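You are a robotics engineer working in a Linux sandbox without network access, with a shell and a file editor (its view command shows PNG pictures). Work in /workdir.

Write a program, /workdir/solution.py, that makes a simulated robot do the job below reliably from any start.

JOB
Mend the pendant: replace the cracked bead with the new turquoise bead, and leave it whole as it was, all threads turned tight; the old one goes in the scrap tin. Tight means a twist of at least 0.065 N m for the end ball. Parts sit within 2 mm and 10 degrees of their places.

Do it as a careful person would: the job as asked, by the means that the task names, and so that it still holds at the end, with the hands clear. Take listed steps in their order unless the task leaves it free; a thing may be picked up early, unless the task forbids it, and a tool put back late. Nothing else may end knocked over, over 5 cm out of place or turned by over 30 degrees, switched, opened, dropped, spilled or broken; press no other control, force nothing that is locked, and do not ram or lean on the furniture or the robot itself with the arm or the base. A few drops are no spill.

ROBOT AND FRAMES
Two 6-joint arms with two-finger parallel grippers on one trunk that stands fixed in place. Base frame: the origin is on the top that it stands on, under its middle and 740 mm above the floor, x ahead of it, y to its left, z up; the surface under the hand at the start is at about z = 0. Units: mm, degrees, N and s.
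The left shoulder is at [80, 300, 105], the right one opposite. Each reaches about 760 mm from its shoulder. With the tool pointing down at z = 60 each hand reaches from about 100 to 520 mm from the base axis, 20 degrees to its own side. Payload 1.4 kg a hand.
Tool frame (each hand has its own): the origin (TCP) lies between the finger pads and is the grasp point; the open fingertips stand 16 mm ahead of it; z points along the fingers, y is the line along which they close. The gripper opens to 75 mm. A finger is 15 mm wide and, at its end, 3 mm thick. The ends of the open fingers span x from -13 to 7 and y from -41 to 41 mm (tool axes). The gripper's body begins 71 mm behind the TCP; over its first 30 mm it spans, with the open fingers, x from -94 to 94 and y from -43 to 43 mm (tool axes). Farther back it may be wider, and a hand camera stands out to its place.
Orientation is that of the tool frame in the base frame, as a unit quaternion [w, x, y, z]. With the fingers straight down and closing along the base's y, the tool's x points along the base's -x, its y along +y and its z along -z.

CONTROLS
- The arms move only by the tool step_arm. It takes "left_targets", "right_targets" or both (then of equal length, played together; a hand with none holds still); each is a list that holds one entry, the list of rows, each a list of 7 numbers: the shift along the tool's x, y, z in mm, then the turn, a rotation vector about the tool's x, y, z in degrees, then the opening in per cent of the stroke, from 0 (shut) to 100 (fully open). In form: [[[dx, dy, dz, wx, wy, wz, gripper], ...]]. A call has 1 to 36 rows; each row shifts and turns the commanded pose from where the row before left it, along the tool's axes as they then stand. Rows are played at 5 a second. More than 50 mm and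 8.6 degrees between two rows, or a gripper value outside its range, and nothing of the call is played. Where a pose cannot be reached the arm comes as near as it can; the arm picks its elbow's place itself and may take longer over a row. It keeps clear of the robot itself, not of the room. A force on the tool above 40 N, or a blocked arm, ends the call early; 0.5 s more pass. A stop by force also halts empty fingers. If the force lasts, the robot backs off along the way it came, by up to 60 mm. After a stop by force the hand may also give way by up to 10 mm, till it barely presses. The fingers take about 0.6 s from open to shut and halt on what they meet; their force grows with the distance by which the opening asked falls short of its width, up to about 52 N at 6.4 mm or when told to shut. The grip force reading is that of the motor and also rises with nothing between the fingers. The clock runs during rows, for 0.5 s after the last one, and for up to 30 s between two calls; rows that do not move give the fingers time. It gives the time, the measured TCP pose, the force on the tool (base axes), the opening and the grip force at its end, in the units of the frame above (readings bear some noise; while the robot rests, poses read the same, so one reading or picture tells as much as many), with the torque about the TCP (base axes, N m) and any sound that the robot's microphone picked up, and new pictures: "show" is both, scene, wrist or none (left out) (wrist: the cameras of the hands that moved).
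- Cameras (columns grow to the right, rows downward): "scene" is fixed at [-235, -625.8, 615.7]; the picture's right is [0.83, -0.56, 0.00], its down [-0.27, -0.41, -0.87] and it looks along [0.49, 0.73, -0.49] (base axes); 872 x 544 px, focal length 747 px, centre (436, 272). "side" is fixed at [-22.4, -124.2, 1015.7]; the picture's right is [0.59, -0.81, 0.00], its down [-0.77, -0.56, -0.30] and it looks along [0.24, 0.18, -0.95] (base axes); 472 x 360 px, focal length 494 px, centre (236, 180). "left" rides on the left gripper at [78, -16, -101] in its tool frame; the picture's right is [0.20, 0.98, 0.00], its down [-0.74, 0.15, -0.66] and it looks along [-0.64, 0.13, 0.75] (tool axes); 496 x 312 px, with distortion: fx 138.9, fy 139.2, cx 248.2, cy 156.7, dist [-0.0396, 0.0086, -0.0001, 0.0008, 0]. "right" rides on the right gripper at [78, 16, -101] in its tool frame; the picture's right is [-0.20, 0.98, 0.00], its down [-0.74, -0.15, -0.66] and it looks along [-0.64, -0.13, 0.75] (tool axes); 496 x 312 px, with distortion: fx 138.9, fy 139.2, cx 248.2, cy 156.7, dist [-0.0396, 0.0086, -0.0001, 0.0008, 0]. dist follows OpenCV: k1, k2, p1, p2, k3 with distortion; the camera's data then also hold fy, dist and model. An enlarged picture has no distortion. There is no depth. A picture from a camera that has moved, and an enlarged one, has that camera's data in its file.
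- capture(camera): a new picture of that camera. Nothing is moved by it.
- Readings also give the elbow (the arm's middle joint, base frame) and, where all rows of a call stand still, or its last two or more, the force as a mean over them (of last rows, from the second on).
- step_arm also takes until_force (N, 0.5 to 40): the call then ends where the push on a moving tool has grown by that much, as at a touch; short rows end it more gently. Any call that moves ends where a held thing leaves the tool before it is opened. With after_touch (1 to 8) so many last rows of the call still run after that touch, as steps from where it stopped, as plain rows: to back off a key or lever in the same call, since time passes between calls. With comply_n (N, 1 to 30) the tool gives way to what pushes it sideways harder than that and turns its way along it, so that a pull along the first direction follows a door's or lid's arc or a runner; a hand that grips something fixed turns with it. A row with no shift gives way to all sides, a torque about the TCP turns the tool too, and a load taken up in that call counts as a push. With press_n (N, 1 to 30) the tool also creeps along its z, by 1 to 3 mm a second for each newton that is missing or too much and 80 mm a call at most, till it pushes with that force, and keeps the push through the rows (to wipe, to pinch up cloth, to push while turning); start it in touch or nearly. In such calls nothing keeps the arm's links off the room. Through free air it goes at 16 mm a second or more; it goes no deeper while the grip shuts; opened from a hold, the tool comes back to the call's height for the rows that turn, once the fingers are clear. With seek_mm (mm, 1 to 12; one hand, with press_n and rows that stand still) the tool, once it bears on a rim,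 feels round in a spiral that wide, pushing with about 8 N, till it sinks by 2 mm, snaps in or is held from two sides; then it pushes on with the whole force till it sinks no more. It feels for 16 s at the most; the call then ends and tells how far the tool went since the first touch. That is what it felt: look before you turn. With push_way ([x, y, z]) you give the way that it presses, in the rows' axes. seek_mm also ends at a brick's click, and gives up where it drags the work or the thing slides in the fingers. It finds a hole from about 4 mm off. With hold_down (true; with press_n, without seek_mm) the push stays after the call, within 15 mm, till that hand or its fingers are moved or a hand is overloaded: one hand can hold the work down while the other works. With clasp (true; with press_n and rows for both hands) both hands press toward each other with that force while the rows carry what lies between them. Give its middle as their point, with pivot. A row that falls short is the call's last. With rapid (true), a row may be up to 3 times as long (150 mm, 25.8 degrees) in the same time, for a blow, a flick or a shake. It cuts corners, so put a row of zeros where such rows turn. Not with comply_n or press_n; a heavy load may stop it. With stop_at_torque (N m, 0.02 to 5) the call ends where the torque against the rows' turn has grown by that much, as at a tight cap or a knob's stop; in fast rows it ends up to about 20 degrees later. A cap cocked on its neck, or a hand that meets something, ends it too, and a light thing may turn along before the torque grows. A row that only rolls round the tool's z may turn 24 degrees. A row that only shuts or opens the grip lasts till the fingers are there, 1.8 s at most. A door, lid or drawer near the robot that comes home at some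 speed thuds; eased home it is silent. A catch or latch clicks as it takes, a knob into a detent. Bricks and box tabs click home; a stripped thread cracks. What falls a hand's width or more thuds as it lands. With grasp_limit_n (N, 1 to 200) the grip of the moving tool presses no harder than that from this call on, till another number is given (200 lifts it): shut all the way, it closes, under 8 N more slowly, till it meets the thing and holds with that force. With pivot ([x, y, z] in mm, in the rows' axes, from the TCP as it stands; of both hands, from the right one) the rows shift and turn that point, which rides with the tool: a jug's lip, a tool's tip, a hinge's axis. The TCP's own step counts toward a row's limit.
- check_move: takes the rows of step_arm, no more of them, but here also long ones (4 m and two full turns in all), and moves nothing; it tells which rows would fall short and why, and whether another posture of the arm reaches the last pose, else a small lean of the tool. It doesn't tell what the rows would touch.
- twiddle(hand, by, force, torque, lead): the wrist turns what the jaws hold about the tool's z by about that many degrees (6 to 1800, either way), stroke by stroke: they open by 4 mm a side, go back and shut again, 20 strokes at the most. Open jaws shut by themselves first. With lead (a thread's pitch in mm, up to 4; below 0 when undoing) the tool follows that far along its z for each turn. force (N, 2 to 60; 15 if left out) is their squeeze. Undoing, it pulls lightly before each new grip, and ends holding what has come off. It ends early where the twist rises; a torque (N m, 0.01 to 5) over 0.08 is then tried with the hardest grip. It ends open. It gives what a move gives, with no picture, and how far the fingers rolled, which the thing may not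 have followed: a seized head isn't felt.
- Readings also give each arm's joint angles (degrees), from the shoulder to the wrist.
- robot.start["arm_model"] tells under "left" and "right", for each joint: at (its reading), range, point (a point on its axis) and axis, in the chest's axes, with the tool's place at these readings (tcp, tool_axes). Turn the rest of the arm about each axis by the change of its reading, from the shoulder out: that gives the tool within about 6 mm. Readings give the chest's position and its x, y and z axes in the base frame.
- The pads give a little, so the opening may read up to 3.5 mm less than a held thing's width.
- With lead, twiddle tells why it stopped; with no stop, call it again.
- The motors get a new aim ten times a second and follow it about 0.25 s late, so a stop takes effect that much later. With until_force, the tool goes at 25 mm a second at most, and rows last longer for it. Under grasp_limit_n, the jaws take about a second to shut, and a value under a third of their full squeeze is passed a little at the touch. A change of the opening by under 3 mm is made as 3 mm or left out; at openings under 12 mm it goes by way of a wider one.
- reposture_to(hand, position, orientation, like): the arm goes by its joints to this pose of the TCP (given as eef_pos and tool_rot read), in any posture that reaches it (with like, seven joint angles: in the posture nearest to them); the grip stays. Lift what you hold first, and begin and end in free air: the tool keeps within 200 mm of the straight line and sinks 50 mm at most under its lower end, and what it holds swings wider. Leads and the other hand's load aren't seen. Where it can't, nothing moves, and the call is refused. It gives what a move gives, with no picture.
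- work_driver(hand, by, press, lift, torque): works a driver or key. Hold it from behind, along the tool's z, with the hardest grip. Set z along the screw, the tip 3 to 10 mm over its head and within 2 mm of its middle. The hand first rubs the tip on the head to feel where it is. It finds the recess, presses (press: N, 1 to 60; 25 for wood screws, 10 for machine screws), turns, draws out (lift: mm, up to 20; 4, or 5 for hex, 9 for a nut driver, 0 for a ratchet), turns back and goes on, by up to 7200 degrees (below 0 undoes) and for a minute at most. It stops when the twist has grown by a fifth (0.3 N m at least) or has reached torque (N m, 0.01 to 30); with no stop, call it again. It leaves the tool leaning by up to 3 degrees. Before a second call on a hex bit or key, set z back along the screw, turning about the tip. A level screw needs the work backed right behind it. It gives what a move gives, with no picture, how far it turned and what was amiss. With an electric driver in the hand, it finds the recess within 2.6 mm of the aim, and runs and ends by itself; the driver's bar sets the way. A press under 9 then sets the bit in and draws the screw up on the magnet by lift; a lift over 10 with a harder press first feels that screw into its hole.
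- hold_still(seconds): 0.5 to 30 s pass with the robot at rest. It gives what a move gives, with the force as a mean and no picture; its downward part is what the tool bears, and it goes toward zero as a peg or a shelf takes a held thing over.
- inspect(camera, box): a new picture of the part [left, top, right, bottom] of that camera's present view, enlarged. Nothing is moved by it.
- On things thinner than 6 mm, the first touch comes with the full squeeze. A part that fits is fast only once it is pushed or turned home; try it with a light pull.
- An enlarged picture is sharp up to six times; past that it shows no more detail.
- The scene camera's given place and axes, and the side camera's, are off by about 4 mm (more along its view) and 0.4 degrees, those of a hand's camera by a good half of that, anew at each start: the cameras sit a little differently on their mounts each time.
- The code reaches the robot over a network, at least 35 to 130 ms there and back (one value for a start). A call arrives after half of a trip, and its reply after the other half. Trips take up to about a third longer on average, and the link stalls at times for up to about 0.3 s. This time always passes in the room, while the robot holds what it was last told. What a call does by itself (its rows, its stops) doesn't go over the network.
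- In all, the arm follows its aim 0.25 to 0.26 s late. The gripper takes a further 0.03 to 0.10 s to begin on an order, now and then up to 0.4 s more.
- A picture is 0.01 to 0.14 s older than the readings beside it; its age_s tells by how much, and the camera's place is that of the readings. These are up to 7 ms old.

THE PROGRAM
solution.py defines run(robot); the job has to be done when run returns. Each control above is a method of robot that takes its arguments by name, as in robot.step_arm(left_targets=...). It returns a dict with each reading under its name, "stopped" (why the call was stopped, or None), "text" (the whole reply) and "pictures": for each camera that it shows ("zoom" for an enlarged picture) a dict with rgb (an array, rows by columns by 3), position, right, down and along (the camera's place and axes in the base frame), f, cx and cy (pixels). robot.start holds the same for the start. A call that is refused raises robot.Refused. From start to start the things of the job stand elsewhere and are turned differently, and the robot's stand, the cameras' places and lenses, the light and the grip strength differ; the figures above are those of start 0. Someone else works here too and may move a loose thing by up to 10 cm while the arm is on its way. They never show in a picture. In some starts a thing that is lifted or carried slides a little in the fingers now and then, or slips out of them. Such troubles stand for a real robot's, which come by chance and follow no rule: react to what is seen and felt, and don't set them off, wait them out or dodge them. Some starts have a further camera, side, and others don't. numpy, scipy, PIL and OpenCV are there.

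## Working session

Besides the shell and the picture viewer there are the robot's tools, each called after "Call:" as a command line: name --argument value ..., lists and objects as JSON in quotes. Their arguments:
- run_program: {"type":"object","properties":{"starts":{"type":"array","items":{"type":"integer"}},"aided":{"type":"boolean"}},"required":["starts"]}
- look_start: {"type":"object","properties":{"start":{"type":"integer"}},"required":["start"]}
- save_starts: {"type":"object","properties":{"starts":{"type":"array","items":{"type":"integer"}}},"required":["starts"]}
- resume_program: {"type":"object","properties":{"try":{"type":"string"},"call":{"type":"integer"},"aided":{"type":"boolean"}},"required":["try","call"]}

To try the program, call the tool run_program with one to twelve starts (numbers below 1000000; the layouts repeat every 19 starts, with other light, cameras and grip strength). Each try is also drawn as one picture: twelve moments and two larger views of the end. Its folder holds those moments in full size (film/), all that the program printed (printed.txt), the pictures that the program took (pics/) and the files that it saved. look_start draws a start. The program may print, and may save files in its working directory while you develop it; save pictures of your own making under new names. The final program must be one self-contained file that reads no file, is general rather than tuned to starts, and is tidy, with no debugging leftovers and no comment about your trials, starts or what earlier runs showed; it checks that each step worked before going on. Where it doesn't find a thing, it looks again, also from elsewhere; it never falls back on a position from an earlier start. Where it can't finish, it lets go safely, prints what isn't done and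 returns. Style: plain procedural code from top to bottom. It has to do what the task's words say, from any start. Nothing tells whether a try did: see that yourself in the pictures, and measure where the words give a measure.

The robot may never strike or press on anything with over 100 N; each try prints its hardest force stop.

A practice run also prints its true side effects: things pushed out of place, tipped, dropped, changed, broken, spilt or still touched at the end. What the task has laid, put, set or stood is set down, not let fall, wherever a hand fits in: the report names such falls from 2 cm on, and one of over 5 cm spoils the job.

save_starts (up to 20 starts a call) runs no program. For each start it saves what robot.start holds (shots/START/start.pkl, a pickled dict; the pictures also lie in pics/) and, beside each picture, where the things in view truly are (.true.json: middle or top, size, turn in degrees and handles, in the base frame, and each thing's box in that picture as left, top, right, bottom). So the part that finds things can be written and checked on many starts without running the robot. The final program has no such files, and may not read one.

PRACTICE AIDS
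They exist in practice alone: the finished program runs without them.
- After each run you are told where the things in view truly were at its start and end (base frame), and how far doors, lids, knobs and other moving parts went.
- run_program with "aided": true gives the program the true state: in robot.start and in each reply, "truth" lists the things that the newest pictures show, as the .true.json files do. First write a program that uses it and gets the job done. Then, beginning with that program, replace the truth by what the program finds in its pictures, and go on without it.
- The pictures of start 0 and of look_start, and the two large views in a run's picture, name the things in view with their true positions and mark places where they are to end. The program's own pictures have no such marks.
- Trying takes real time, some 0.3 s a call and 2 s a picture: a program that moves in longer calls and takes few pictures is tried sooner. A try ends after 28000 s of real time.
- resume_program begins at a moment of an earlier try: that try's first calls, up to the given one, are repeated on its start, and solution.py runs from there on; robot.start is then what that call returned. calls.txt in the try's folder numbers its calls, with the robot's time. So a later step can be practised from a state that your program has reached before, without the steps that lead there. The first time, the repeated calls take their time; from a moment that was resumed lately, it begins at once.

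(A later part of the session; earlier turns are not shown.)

```bash
cd /workdir && cat fm.py; ls runs/018_start2/fit* | wc -l; python fm.py last 5 0.6 14-60; grep -n -B1 -A0 "##\|feel sent" runs/018_start2/moves.txt | grep -v "^--" | grep "##\|feel sent" | cut -c1-150 | sed -n '1,12p;44,200p'
```

```text
import sys,glob,cv2,numpy as np,os
# usage: fm.py rundir cols crop(0/1) lo-hi ...   montage of fitNNN.png
d=sys.argv[1]; d=sorted(glob.glob('runs/*'))[-1] if d=='last' else sorted(glob.glob(f'runs/{d}*'))[-1]
cols=int(sys.argv[2]); s=float(sys.argv[3]); fs=[]
for a in sys.argv[4:]:
    lo,hi=(map(int,a.split('-')) if '-' in a else (int(a),int(a)))
    fs+=[f for n in range(lo,hi+1) for f in glob.glob(f'{d}/fit{n:03d}.png')]
ims=[cv2.resize(cv2.imread(f),(int(496*s),int(312*s)),interpolation=cv2.INTER_AREA if s<1 else cv2.INTER_CUBIC) for f in fs]
while len(ims)%cols: ims.append(ims[0]*0)
cv2.imwrite('tmp/a.png',np.vstack([np.hstack(ims[k:k+cols]) for k in range(0,len(ims),cols)]))
37
13:## survey [422.62 -41.   256.25] 2.95 [258.75 197.5   91.25] 0.3 [282. -58.   0.] 0.75 [238.5 171.5   0. ] 0.9
14:## [-0.7   1.45  0.29  2.22  3.94 -2.49] [-0.59  0.94  2.58  0.05 -0.18  0.11] [0.21 0.36 0.45 0.3  0.33 0.34] turqu(242, 165, 16)y-121t0 bead (270
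24:## grip e 0.6 [-0.18  0.05  0.51] 12.4
28:   feel sent 1.5 gone 0.2 F[-0.5, -0.6, -0.8] Tz-0.03 gap12.2 g20.7
30:   feel sent 3.0 gone 0.2 F[0.5, -0.4, -0.3] Tz0.01 gap12.2 g21.0
32:   feel sent 4.5 gone 0.3 F[-0.8, -2.8, -0.9] Tz0.01 gap12.2 g21.8
34:   feel sent 6.0 gone 0.5 F[0.0, -2.2, -1.1] Tz-0.03 gap12.2 g21.5
35:## stroke 0 [ 0.21  0.9  -1.16] False [0.51 0.37 0.54] penda(144, 61, 63)y-111t0 end b(144, 61, 126)y93t0
43:## grip e 0.6 [-0.58 -0.47 -0.44] 12.4
47:   feel sent 1.5 gone 0.2 F[0.2, -2.0, -0.2] Tz0.0 gap12.2 g21.4
49:   feel sent 3.0 gone 0.3 F[-0.1, -2.0, -1.1] Tz-0.01 gap12.2 g21.2
51:   feel sent 4.5 gone 0.4 F[-0.3, -1.6, -0.8] Tz-0.02 gap12.2 g21.2
177:## grip e 0.5 [-0.33 -0.75  0.42] 12.6
181:   feel sent 1.5 gone 1.3 F[1.3, -1.4, -0.7] Tz0.01 gap12.2 g20.8
183:   feel sent 3.0 gone 1.8 F[0.3, -1.0, -0.2] Tz0.01 gap12.2 g20.7
185:   feel sent 4.5 gone 3.5 F[0.9, -0.6, -0.1] Tz0.01 gap12.2 g21.3
187:   feel sent 6.0 gone 4.7 F[-0.2, -0.5, -0.7] Tz0.02 gap12.2 g20.8
189:   feel sent 7.5 gone 7.7 F[0.9, -0.5, 0.3] Tz0.02 gap12.2 g20.8
190:## stroke 7 [0.04 0.67 0.48] True [-0.71  1.51  7.65] penda(144, 62, 63)y-111t0 end b(143, 64, 137)y-83t2
192:## hold end ball [ 1.61 -0.11 10.51] [-4.57  1.13 19.36] 12.2
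197:   feel sent 1.5 gone 2.6 F[0.7, 0.4, 0.4] Tz0.02 gap12.2 g21.2
199:   feel sent 3.0 gone 4.8 F[0.3, -0.4, 0.4] Tz0.0 gap12.2 g21.4
201:   feel sent 4.5 gone 5.3 F[0.5, 0.8, 2.0] Tz-0.01 gap12.2 g20.8
203:   feel sent 6.0 gone 5.4 F[0.6, 0.7, 1.6] Tz0.01 gap12.2 g20.9
205:   feel sent 7.5 gone 5.2 F[-0.5, 1.4, 2.3] Tz-0.01 gap12.2 g20.6
207:   feel sent 9.0 gone 5.2 F[0.4, 0.3, 3.0] Tz0.01 gap12.2 g20.8
209:   feel sent 10.5 gone 5.6 F[0.6, 1.1, 4.0] Tz-0.04 gap12.2 g20.8
211:   feel sent 12.0 gone 5.5 F[-0.1, 0.2, 4.6] Tz-0.02 gap12.2 g20.6
213:## down end ball 15.0 0.0 16 False [-1.63  2.52 -3.43]
216:## penda(144, 62, 63)y-111t0 end b(249, 55, 6)y179t0
221:## take amber bead 0.0 0 46 e 0.7 [139.72  66.95 112.  ]
223:## hold amber bead [-0.   -0.17  9.57] [-1.6   0.15 11.78] 17.3
228:   feel sent 1.5 gone 3.4 F[-1.1, 0.5, 0.4] Tz-0.02 gap17.3 g21.9
230:   feel sent 3.0 gone 3.6 F[-0.4, -0.2, 3.5] Tz0.0 gap17.3 g22.1
232:   feel sent 4.5 gone 3.6 F[0.3, 1.1, 2.1] Tz-0.01 gap17.3 g21.8
234:   feel sent 6.0 gone 3.9 F[-1.2, 0.2, 4.2] Tz0.01 gap17.3 g21.2
236:   feel sent 7.5 gone 3.4 F[-0.4, 1.8, 3.7] Tz0.01 gap17.3 g21.5
238:   feel sent 9.0 gone 3.5 F[-0.1, 0.9, 3.5] Tz0.01 gap17.3 g22.2
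240:## down amber bead -15.0 0 19 False [0.23 0.41 1.11]
243:## penda(144, 62, 63)y-111t0 amber(114, -34, 8)y-106t0
249:## take cracked bead 0.0 0 28 e 0.4 [138.75  68.09  94.5 ]
251:## hold cracked bead [-0.38 -0.11 10.04] [-1.94  0.2  12.22] 21.1
254:## tin [284. -54.   0.] 0.72
258:   feel sent 1.5 gone 2.3 F[-0.7, 1.7, -0.4] Tz0.04 gap21.1 g21.3
260:   feel sent 3.0 gone 2.2 F[0.2, 0.0, 0.1] Tz0.02 gap21.1 g20.9
262:   feel sent 4.5 gone 2.4 F[0.0, 0.9, 0.3] Tz0.02 gap21.1 g21.1
264:   feel sent 6.0 gone 1.3 F[-1.2, 1.5, -0.2] Tz0.02 gap21.1 g21.4
266:   feel sent 7.5 gone 1.4 F[-0.5, 0.2, 0.6] Tz-0.01 gap21.1 g21.1
268:## down cracked bead 0.0 0 0 False [-1.24  5.48  4.09]
271:## penda(144, 62, 63)y-111t0 crack(286, -60, 14)y-97t0
273:## new [233.38 175.75   0.  ] 0.84
278:## take turquoise bead -45.0 0 14 e 1.0 [228.19 175.08  15.5 ]
280:## hold turquoise bead [ 0.52 -0.27  9.51] [-1.75  0.18 12.69] 21.8
299:   feel sent 1.5 gone 1.6 F[-0.9, 0.8, 0.1] Tz0.0 gap21.8 g21.8
301:   feel sent 3.0 gone 1.8 F[-0.1, 0.8, 0.6] Tz0.02 gap21.8 g22.0
303:   feel sent 4.5 gone 3.4 F[-0.1, 1.1, -0.1] Tz-0.01 gap21.8 g21.5
305:   feel sent 6.0 gone 5.8 F[-0.2, 1.1, -0.2] Tz0.05 gap21.8 g21.6
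307:   feel sent 7.5 gone 6.4 F[0.3, 0.3, 0.0] Tz0.01 gap21.8 g21.7
309:   feel sent 9.0 gone 8.3 F[-1.2, 1.2, 0.2] Tz0.0 gap21.8 g21.7
310:## pin turquoise bead [0, 0, 0] e 0.6 [-0.45  0.71 -6.41]
313:   feel sent 1.5 gone 0.1 F[0.4, 0.2, 3.4] Tz-0.03 gap21.8 g22.3
315:   feel sent 3.0 gone 0.3 F[0.0, 1.0, 4.7] Tz-0.01 gap21.8 g21.7
317:   feel sent 4.5 gone -0.3 F[0.9, 0.4, 5.1] Tz0.02 gap21.8 g21.4
319:## seat turquoise bead [-1.32  1.61  1.57]
322:## penda(144, 62, 63)y-111t0 turqu(144, 62, 94)y158t0
327:## take amber bead -15.0 0 19 e 1.0 [110.09 -27.43   8.  ]
329:## hold amber bead [-0.1   0.11  7.79] [0.2  0.04 7.38] 17.5
338:   feel sent 1.5 gone 1.2 F[-0.7, 1.3, -0.6] Tz-0.02 gap17.5 g21.9
340:   feel sent 3.0 gone 1.4 F[0.0, 0.2, 0.5] Tz0.0 gap17.5 g21.9
342:   feel sent 4.5 gone 3.4 F[-0.2, -0.5, 0.4] Tz0.0 gap17.5 g21.6
344:   feel sent 6.0 gone 3.8 F[0.3, 1.2, 0.2] Tz0.0 gap17.5 g21.6
346:   feel sent 7.5 gone 7.7 F[0.1, 0.3, -0.1] Tz0.0 gap17.5 g21.7
347:## pin amber bead [0, 0, 0] e 0.4 [ 0.54 -1.08 -6.04]
350:   feel sent 1.5 gone 1.1 F[-0.5, -0.1, 0.7] Tz-0.02 gap17.5 g22.2
352:   feel sent 3.0 gone 3.0 F[-0.9, 1.1, 1.9] Tz0.01 gap17.5 g21.9
354:   feel sent 4.5 gone 3.2 F[-0.2, 0.0, 1.9] Tz0.03 gap17.5 g22.4
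356:   feel sent 6.0 gone 3.1 F[-0.3, 0.6, 2.8] Tz0.03 gap17.5 g22.3
358:   feel sent 7.5 gone 3.1 F[-0.2, 1.1, 4.0] Tz0.0 gap17.5 g22.0
360:   feel sent 9.0 gone 3.2 F[0.3, 0.7, 4.1] Tz-0.03 gap17.5 g22.2
362:## seat amber bead [ 0.49 -0.56 -1.28]
365:## penda(144, 62, 63)y-111t0 amber(144, 62, 112)y-111t0
```

View /workdir/tmp/a.png

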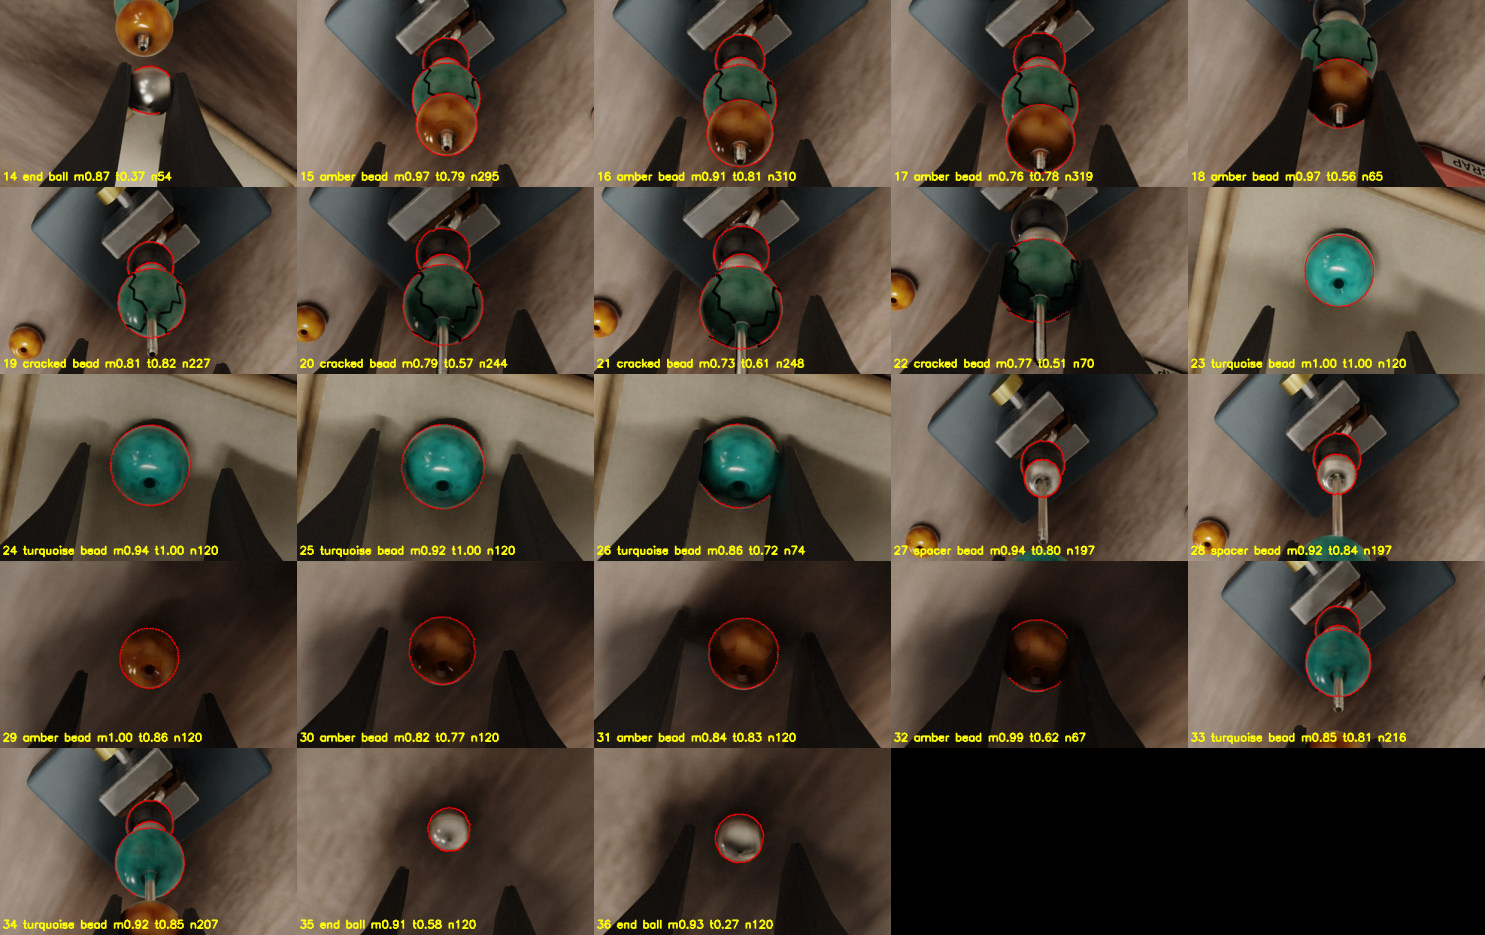

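```bash
cd /workdir && sed -n '22,42p;190,216p;252,271p;278,322p' runs/018_start2/moves.txt | grep -v "feel sent" | cut -c1-200 | sed 's/<<module>//; s/<_run_code//'
```

```text
74.3 settle_at<grip_ball<unscrew_ball 1 p [141.7   61.55 137.45] aim-p [ 1.39  2.81 -2.58] slack [-0.27 -0.07  0.69 -0.02  0.23 -0.51] j6 -88 F[-0.3, -0.7, -0.9] Tz0.03 gap27.2 g0.1  
76.1 set_fingers<close_on<grip_ball<unscrew_ball 2 p [141.79  61.77 137.41] aim-p [ 1.3   2.59 -2.54] slack [-0.27 -0.07  0.68 -0.06  0.18 -0.5 ] j6 -88 F[1.0, 1.0, 0.0] Tz-0.04 gap12.4 g21.8  
## grip e 0.6 [-0.18  0.05  0.51] 12.4
83.9 stroke<unscrew_ball 36 p [142.23  62.75 135.28] aim-p [1.29 1.07 2.04] slack [-0.3  -0.85  0.29 -0.15  0.19  0.69] j6 68 F[0.8, -1.3, -0.3] Tz0.01 gap12.4 g21.4  
86.5 stroke<unscrew_ball 10 p [142.18  62.61 135.74] aim-p [0.75 2.5  1.51] slack [-0.27 -0.77  0.3   0.16  0.25  0.42] j6 92 F[0.3, -0.6, 0.0] Tz-0.03 gap12.2 g21.4  
87.5 feel<unscrew_ball 2 p [142.32  62.91 135.91] aim-p [0.59 2.24 1.55] slack [-0.18 -0.57  0.12  0.32  0.28  0.41] j6 93 F[-0.5, -0.6, -0.8] Tz-0.03 gap12.2 g20.7  
89.1 feel<unscrew_ball 5 p [142.43  62.93 135.95] aim-p [0.38 2.4  2.99] slack [-0.14 -0.84  0.02  0.41  0.31  0.31] j6 93 F[0.5, -0.4, -0.3] Tz0.01 gap12.2 g21.0  
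90.7 feel<unscrew_ball 5 p [142.52  63.01 136.06] aim-p [0.18 2.53 4.36] slack [-0.13 -0.96 -0.19  0.63  0.29  0.31] j6 92 F[-0.8, -2.8, -0.9] Tz0.01 gap12.2 g21.8  
92.3 feel<unscrew_ball 5 p [142.69  62.99 136.28] aim-p [-0.11  2.75  5.63] slack [-0.1  -1.3  -0.17  0.63  0.28  0.31] j6 92 F[0.0, -2.2, -1.1] Tz-0.03 gap12.2 g21.5  
## stroke 0 [ 0.21  0.9  -1.16] False [0.51 0.37 0.54] penda(144, 61, 63)y-111t0 end b(144, 61, 126)y93t0
93.2 relax<unscrew_ball 1 p [142.8   62.81 135.95] aim-p [0.75 0.5  1.99] slack [-0.1  -0.26 -0.24  0.27  0.16  0.18] j6 93 F[0.0, -1.0, 0.0] Tz-0.02 gap12.2 g21.0  
94.6 stroke<unscrew_ball 4 p [142.46  61.91 136.93] aim-p [-1.24 -2.25  0.22] slack [ 0.51  0.8  -0.79  0.36 -0.01 -0.48] j6 80 F[-0.7, 1.6, 0.0] Tz0.02 gap12.2 g21.7  
95.8 set_fingers<open_round<unscrew_ball 2 p [141.7   61.85 136.84] aim-p [-0.48 -2.19  0.31] slack [ 0.32  0.8  -0.81  0.39 -0.03 -0.18] j6 80 F[0.2, 2.1, -1.0] Tz-0.02 gap26.3 g0.1  
103.6 stroke<unscrew_ball 36 p [141.57  60.56 140.23] aim-p [-1.08  1.93 -0.73] slack [ 0.18 -0.49  0.63 -0.09 -0.02 -0.32] j6 -73 F[-0.3, -1.3, 1.2] Tz0.03 gap26.3 g0.0  
105.6 stroke<unscrew_ball 7 p [142.5   60.48 140.07] aim-p [-2.26  3.13 -0.63] slack [ 0.47 -0.6   0.7   0.19  0.1  -0.21] j6 -88 F[0.5, -1.0, 0.1] Tz0.04 gap26.3 g0.0  
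107.1 line_to<grip_ball<unscrew_ball 3 p [142.06  61.72 137.23] aim-p [-0.16  0.75  0.24] slack [ 0.14 -0.26  0.21 -0.11  0.2   0.44] j6 -88 F[-0.1, -1.5, 0.2] Tz0.0 gap26.3 g0.1  
109.0 set_fingers<close_on<grip_ball<unscrew_ball 2 p [141.98  61.59 136.71] aim-p [-0.08  0.88  0.77] slack [ 0.14 -0.07 -0.07  0.22  0.23  0.38] j6 -88 F[0.5, 0.4, 0.3] Tz0.01 gap12.4 g19.6  
## stroke 7 [0.04 0.67 0.48] True [-0.71  1.51  7.65] penda(144, 62, 63)y-111t0 end b(143, 64, 137)y-83t2
343.1 line_to<lift<unscrew_ball 5 p [141.29  63.38 159.88] aim-p [ 0.91 -0.26 -1.3 ] slack [-0.14  0.39 -0.05 -0.04  0.02 -0.2 ] j6 93 F[-1.0, 0.0, -0.8] Tz-0.02 gap12.2 g21.1  
## hold end ball [ 1.61 -0.11 10.51] [-4.57  1.13 19.36] 12.2
351.4 travel<put_down 36 p [246.47  59.19 156.18] aim-p [ 1.48  1.58 -0.94] slack [-0.23 -0.45  0.76 -0.63  0.19 -0.45] j6 -11 F[0.7, -1.9, 1.2] Tz0.02 gap12.2 g21.1  
353.6 travel<put_down 8 p [248.18  58.03  49.74] aim-p [-0.71  3.38 -7.51] slack [-0.06  0.7   1.02 -0.72  0.25 -0.45] j6 -11 F[-0.8, 0.1, 1.3] Tz0.01 gap12.2 g21.1  
355.6 line_to<put_down 7 p [245.82  59.8   18.06] aim-p [-1.75 -0.51 -1.81] slack [ 0.43  0.42 -0.05  0.1   0.1  -0.35] j6 -11 F[0.3, 0.1, -0.2] Tz0.04 gap12.2 g21.1  
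356.6 feel<put_down 2 p [245.15  60.62  15.5 ] aim-p [-1.04 -0.53 -1.18] slack [ 0.34  0.52 -0.34  0.35  0.13 -0.35] j6 -11 F[0.7, 0.4, 0.4] Tz0.02 gap12.2 g21.2  
358.1 feel<put_down 5 p [244.21  61.8   13.31] aim-p [-0.38 -1.32 -0.49] slack [ 0.33  0.52 -0.54  0.39  0.13 -0.35] j6 -11 F[0.3, -0.4, 0.4] Tz0.0 gap12.2 g21.4  
359.8 feel<put_down 5 p [244.18  61.66  12.74] aim-p [-0.64 -0.78 -1.4 ] slack [ 0.3   0.64 -0.44  0.34  0.13 -0.35] j6 -11 F[0.5, 0.8, 2.0] Tz-0.01 gap12.2 g20.8  
361.3 feel<put_down 5 p [244.27  61.55  12.7 ] aim-p [-1.02 -0.26 -2.85] slack [ 0.3   0.92 -0.42  0.36  0.12 -0.35] j6 -11 F[0.6, 0.7, 1.6] Tz0.01 gap12.2 g20.9  
362.9 feel<put_down 5 p [244.46  61.05  12.82] aim-p [-1.5   0.65 -4.46] slack [ 0.3   1.03 -0.14  0.15  0.16 -0.35] j6 -11 F[-0.5, 1.4, 2.3] Tz-0.01 gap12.2 g20.6  
364.5 feel<put_down 5 p [244.54  60.91  12.83] aim-p [-1.88  1.22 -5.94] slack [ 0.29  1.32 -0.12  0.17  0.16 -0.35] j6 -11 F[0.4, 0.3, 3.0] Tz0.01 gap12.2 g20.8  
366.1 feel<put_down 5 p [244.38  60.96  12.5 ] aim-p [-2.02  1.59 -7.1 ] slack [ 0.28  1.62 -0.19  0.23  0.17 -0.35] j6 -11 F[0.6, 1.1, 4.0] Tz-0.04 gap12.2 g20.8  
367.7 feel<put_down 5 p [244.36  60.91  12.6 ] aim-p [-2.31  2.07 -8.67] slack [ 0.24  1.76  0.02  0.01  0.11 -0.34] j6 -11 F[-0.1, 0.2, 4.6] Tz-0.02 gap12.2 g20.6  
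368.5 relax<put_down 1 p [244.22  60.87  12.74] aim-p [-0.77  0.13 -1.82] slack [ 0.23  0.33  0.06 -0.05  0.16 -0.29] j6 -11 F[0.6, -0.6, 3.7] Tz-0.03 gap12.2 g20.9  
## down end ball 15.0 0.0 16 False [-1.63  2.52 -3.43]
369.7 set_fingers<open_round<put_down 2 p [243.27  62.34  11.38] aim-p [ 0.18 -1.34 -0.46] slack [ 0.23  0.33 -0.34  0.08  0.13 -0.29] j6 -11 F[0.6, -0.9, 0.7] Tz-0.02 gap26.3 g0.1  
371.7 line_to<lift<put_down 7 p [241.32  65.49  35.93] aim-p [ 2.27 -4.67  9.5 ] slack [ 0.22 -0.95 -1.28  0.72  0.03 -0.29] j6 -11 F[-0.8, 0.1, 0.1] Tz0.02 gap26.3 g0.2  
## penda(144, 62, 63)y-111t0 end b(249, 55, 6)y179t0
423.9 line_to<lift<take 22 p [138.56  68.44 155.26] aim-p [-1.92 -1.16  1.25] slack [ 0.32  0.29 -0.56  0.44 -0.17  0.46] j6 3 F[-0.4, 0.7, 0.6] Tz0.03 gap21.1 g21.7  
427.6 travel<view_over 15 p [275.81 -46.99 174.27] aim-p [-1.76  7.46 -3.71] slack [-0.42 -0.12  1.12  0.99 -0.17  0.01] j6 3 F[-1.7, 2.7, -2.1] Tz0.06 gap21.1 g21.5  
## tin [284. -54.   0.] 0.72
431.3 travel<put_down 14 p [279.59 -47.34  45.41] aim-p [ 6.07 -5.23  9.49] slack [-0.3  -0.69 -1.4  -0.29 -0.07 -0.42] j6 2 F[1.0, -2.8, -0.7] Tz-0.02 gap21.1 g21.2  
432.9 line_to<put_down 5 p [282.22 -48.49  28.83] aim-p [ 4.33 -3.53 -0.01] slack [-0.19  0.41 -0.87 -0.45  0.02 -0.38] j6 2 F[0.9, -1.1, 0.3] Tz0.01 gap21.1 g20.7  
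433.9 feel<put_down 2 p [282.03 -48.13  26.57] aim-p [ 2.87 -1.29 -1.08] slack [-0.17  0.66 -0.92  0.17  0.09 -0.31] j6 2 F[-0.7, 1.7, -0.4] Tz0.04 gap21.1 g21.3  
435.6 feel<put_down 5 p [282.34 -48.35  26.66] aim-p [ 2.38 -0.82 -2.68] slack [-0.17  0.87 -0.89  0.21  0.04 -0.31] j6 2 F[0.2, 0.0, 0.1] Tz0.02 gap21.1 g20.9  
437.2 feel<put_down 5 p [282.26 -48.21  26.39] aim-p [ 2.3  -0.69 -3.91] slack [-0.17  1.1  -0.96  0.25  0.04 -0.31] j6 2 F[0.0, 0.9, 0.3] Tz0.02 gap21.1 g21.1  
438.8 feel<put_down 5 p [282.29 -48.31  27.5 ] aim-p [ 2.1  -0.33 -6.53] slack [-0.17  1.31 -0.71 -0.    0.05 -0.31] j6 2 F[-1.2, 1.5, -0.2] Tz0.02 gap21.1 g21.4  
440.4 feel<put_down 5 p [282.87 -49.09  27.39] aim-p [ 1.34  0.73 -7.93] slack [-0.15  1.53 -0.69  0.21  0.07 -0.31] j6 2 F[-0.5, 0.2, 0.6] Tz-0.01 gap21.1 g21.1  
441.3 relax<put_down 1 p [282.67 -48.25  27.63] aim-p [ 1.46  0.01 -0.82] slack [-0.14  0.2  -0.17 -0.06  0.01 -0.29] j6 2 F[1.3, -2.1, -0.6] Tz0.01 gap21.1 g21.2  
## down cracked bead 0.0 0 0 False [-1.24  5.48  4.09]
442.5 set_fingers<open_round<put_down 2 p [282.39 -47.98  26.99] aim-p [ 1.73 -0.26 -0.18] slack [-0.14  0.2  -0.33  0.02  0.04 -0.29] j6 2 F[0.7, -0.4, 0.4] Tz0.0 gap36.2 g0.0  
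444.4 line_to<lift<put_down 7 p [281.69 -45.85  57.75] aim-p [ 2.16 -1.97  3.83] slack [-0.06 -0.12 -0.8   0.13  0.06 -0.2 ] j6 2 F[0.1, 0.2, -0.1] Tz0.03 gap36.2 g0.1  
## penda(144, 62, 63)y-111t0 crack(286, -60, 14)y-97t0
## take turquoise bead -45.0 0 14 e 1.0 [228.19 175.08  15.5 ]
463.3 set_fingers<close_on<take 2 p [228.34 174.63  25.01] aim-p [-1.87  1.3  -2.61] slack [ 0.25  0.28  0.41 -0.15  0.42  0.19] j6 41 F[-0.2, -0.4, 0.4] Tz-0.02 gap21.8 g21.4  
## hold turquoise bead [ 0.52 -0.27  9.51] [-1.75  0.18 12.69] 21.8
465.5 line_to<lift<take 7 p [227.83 175.13  54.15] aim-p [ 1.67 -1.21  3.99] slack [ 0.23 -0.61 -0.52  0.31  0.24  0.19] j6 41 F[-0.7, 0.9, -0.7] Tz0.0 gap21.8 g22.0  
471.9 travel<set_on_pin<thread_bead 28 p [139.35  67.44 162.04] aim-p [-0.29 -2.46 -0.51] slack [ 0.36  0.92 -0.79  0.36  0.12 -0.19] j6 2 F[-0.2, 0.9, -0.9] Tz-0.01 gap21.8 g21.7  
474.0 line_to<hover_over_pin<set_on_pin 6 p [140.76  63.   145.93] aim-p [ 0.86  1.66 -3.56] slack [-0.05  0.56  0.37  0.05  0.4   0.04] j6 2 F[0.0, -0.6, 2.0] Tz0.01 gap21.8 g21.7  
475.1 settle_at<hover_over_pin<set_on_pin 1 p [140.95  63.92 146.32] aim-p [-0.76  4.75 -3.23] slack [-0.03  0.26  0.72  0.5   0.35  0.43] j6 2 F[0.0, -1.3, 3.4] Tz0.03 gap21.8 g22.1  
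475.9 settle_at<hover_over_pin<set_on_pin 1 p [140.97  64.12 145.79] aim-p [-1.    4.78 -1.7 ] slack [-0.03  0.01  0.6   0.61  0.24  0.27] j6 3 F[0.9, -1.3, 4.0] Tz0.01 gap21.8 g21.5  
476.7 settle_at<hover_over_pin<set_on_pin 1 p [140.4   64.5  145.25] aim-p [-0.53  4.55 -0.19] slack [-0.02 -0.24  0.45  0.61  0.26 -0.13] j6 3 F[-0.3, -1.3, 3.4] Tz-0.03 gap21.8 g21.6  
477.5 settle_at<hover_over_pin<set_on_pin 1 p [139.73  67.23 145.85] aim-p [0.59 2.16 0.18] slack [-0.02 -0.46  0.44 -0.05  0.32 -0.32] j6 2 F[-0.2, -1.0, 0.0] Tz0.0 gap21.8 g21.8  
478.3 settle_at<hover_over_pin<set_on_pin 1 p [140.42  68.04 144.59] aim-p [ 0.81 -1.12  1.58] slack [-0.02 -0.62  0.12 -0.53  0.11 -0.  ] j6 2 F[-0.6, 0.4, -0.2] Tz0.02 gap21.8 g21.8  
479.2 settle_at<hover_over_pin<set_on_pin 1 p [139.74  67.59 144.67] aim-p [ 0.7  -3.56  3.85] slack [ 0.02 -0.62 -0.49 -0.51 -0.03  0.44] j6 2 F[-0.4, 0.3, -0.7] Tz-0.02 gap21.8 g21.9  
480.0 settle_at<hover_over_pin<set_on_pin 1 p [140.77  66.   146.2 ] aim-p [-0.06 -2.88  3.24] slack [ 0.07 -0.62 -0.31 -0.47 -0.12  0.44] j6 2 F[-0.4, 0.3, -0.1] Tz0.0 gap21.8 g21.6  
480.8 settle_at<hover_over_pin<set_on_pin 1 p [141.27  65.04 146.48] aim-p [-1.22 -1.59  2.44] slack [ 0.12 -0.45 -0.2  -0.16 -0.29  0.36] j6 3 F[0.3, -0.7, -0.2] Tz0.01 gap21.8 g21.8  
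481.6 settle_at<hover_over_pin<set_on_pin 1 p [140.95  65.83 146.71] aim-p [-2.29 -0.73  1.55] slack [ 0.19 -0.3  -0.09  0.04 -0.47  0.26] j6 3 F[0.3, -0.5, -0.1] Tz-0.02 gap21.8 g22.4  
482.4 settle_at<hover_over_pin<set_on_pin 1 p [140.13  65.4  146.55] aim-p [-1.7  -0.15  1.01] slack [ 0.24 -0.15 -0.08  0.14 -0.16  0.19] j6 3 F[1.4, -0.9, 0.5] Tz0.03 gap21.8 g21.4  
483.2 settle_at<hover_over_pin<set_on_pin 1 p [139.44  66.47 146.79] aim-p [-0.86 -0.79  0.22] slack [ 0.22 -0.   -0.07 -0.05  0.    0.17] j6 2 F[0.1, 0.4, 0.1] Tz-0.03 gap21.8 g22.0  
484.0 settle_at<hover_over_pin<set_on_pin 1 p [140.67  66.59 146.69] aim-p [-0.52 -2.26 -1.15] slack [ 0.19  0.28 -0.07 -0.36 -0.1   0.15] j6 2 F[-0.1, 0.2, -0.8] Tz0.02 gap21.8 g21.6  
484.8 settle_at<hover_over_pin<set_on_pin 1 p [139.5   65.47 145.87] aim-p [-0.33 -2.06 -1.52] slack [ 0.16  0.43 -0.1  -0.27 -0.06  0.14] j6 2 F[-0.1, 1.3, 0.5] Tz0.0 gap21.8 g21.8  
485.6 settle_at<hover_over_pin<set_on_pin 1 p [139.75  65.54 145.91] aim-p [ 0.21 -1.76 -1.42] slack [ 0.13  0.43 -0.13 -0.22  0.1   0.12] j6 2 F[-0.3, 0.4, 0.6] Tz-0.02 gap21.8 g21.8  
486.6 feel<set_on_pin<thread_bead 2 p [139.91  66.08 144.35] aim-p [ 0.15 -2.6  -1.68] slack [ 0.04  0.43 -0.11 -0.43 -0.15  0.12] j6 2 F[-0.9, 0.8, 0.1] Tz0.0 gap21.8 g21.8  
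488.1 feel<set_on_pin<thread_bead 5 p [139.9   66.03 144.08] aim-p [ 0.24 -2.77 -2.93] slack [ 0.04  0.81 -0.17 -0.36 -0.14  0.12] j6 2 F[-0.1, 0.8, 0.6] Tz0.02 gap21.8 g22.0  
489.7 feel<set_on_pin<thread_bead 5 p [139.82  66.18 142.47] aim-p [ 0.39 -3.15 -2.83] slack [ 0.04  0.78 -0.19 -0.45 -0.14  0.12] j6 2 F[-0.1, 1.1, -0.1] Tz-0.01 gap21.8 g21.5  
491.3 feel<set_on_pin<thread_bead 5 p [139.83  66.04 140.13] aim-p [ 0.45 -3.22 -2.01] slack [ 0.04  0.57 -0.2  -0.49 -0.12  0.12] j6 2 F[-0.2, 1.1, -0.2] Tz0.05 gap21.8 g21.6  
492.9 feel<set_on_pin<thread_bead 5 p [139.83  66.16 139.54] aim-p [ 0.52 -3.54 -2.94] slack [ 0.04  0.85 -0.26 -0.48 -0.14  0.12] j6 2 F[0.3, 0.3, 0.0] Tz0.01 gap21.8 g21.7  
494.5 feel<set_on_pin<thread_bead 5 p [139.94  66.14 137.57] aim-p [ 0.47 -3.72 -2.49] slack [ 0.04  0.71 -0.25 -0.55 -0.17  0.12] j6 2 F[-1.2, 1.2, 0.2] Tz0.0 gap21.8 g21.7  
## pin turquoise bead [0, 0, 0] e 0.6 [-0.45  0.71 -6.41]
497.9 line_to<thread_bead 14 p [139.16  67.52 105.01] aim-p [-0.27 -0.57  1.13] slack [-0.21 -0.56  0.23 -0.36 -0.48 -0.06] j6 3 F[0.8, -1.4, 0.9] Tz-0.03 gap21.8 g21.7  
498.9 feel<thread_bead 2 p [138.64  67.51 104.87] aim-p [ 0.65 -0.24 -4.42] slack [-0.21  0.89  0.19 -0.32 -0.14 -0.06] j6 3 F[0.4, 0.2, 3.4] Tz-0.03 gap21.8 g22.3  
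500.6 feel<thread_bead 5 p [138.8   67.59 104.69] aim-p [ 0.48 -0.29 -5.75] slack [-0.21  1.27  0.15 -0.28 -0.2  -0.06] j6 3 F[0.0, 1.0, 4.7] Tz-0.01 gap21.8 g21.7  
502.2 feel<thread_bead 5 p [138.78  67.18 105.33] aim-p [ 0.48  0.16 -7.89] slack [-0.21  1.54  0.41 -0.47 -0.15 -0.06] j6 3 F[0.9, 0.4, 5.1] Tz0.02 gap21.8 g21.4  
502.9 relax<thread_bead 1 p [138.96  67.37 105.57] aim-p [-0.22  0.39 -2.46] slack [-0.13  0.33  0.28 -0.21 -0.23 -0.06] j6 3 F[0.4, 0.8, 2.8] Tz-0.03 gap21.8 g22.0  
## seat turquoise bead [-1.32  1.61  1.57]
504.2 set_fingers<open_round<thread_bead 2 p [138.97  67.31 105.6 ] aim-p [-0.23  0.44 -2.48] slack [-0.13  0.33  0.29 -0.2  -0.23 -0.06] j6 3 F[-0.6, 0.6, 0.1] Tz0.03 gap35.6 g0.1  
506.8 line_to<lift<thread_bead 10 p [138.86  66.62 145.77] aim-p [0.17 0.27 3.8 ] slack [-0.13 -0.04 -0.83  0.81 -0.1  -0.  ] j6 3 F[-0.7, 1.0, -0.3] Tz0.01 gap35.6 g0.1  
## penda(144, 62, 63)y-111t0 turqu(144, 62, 94)y158t0
```

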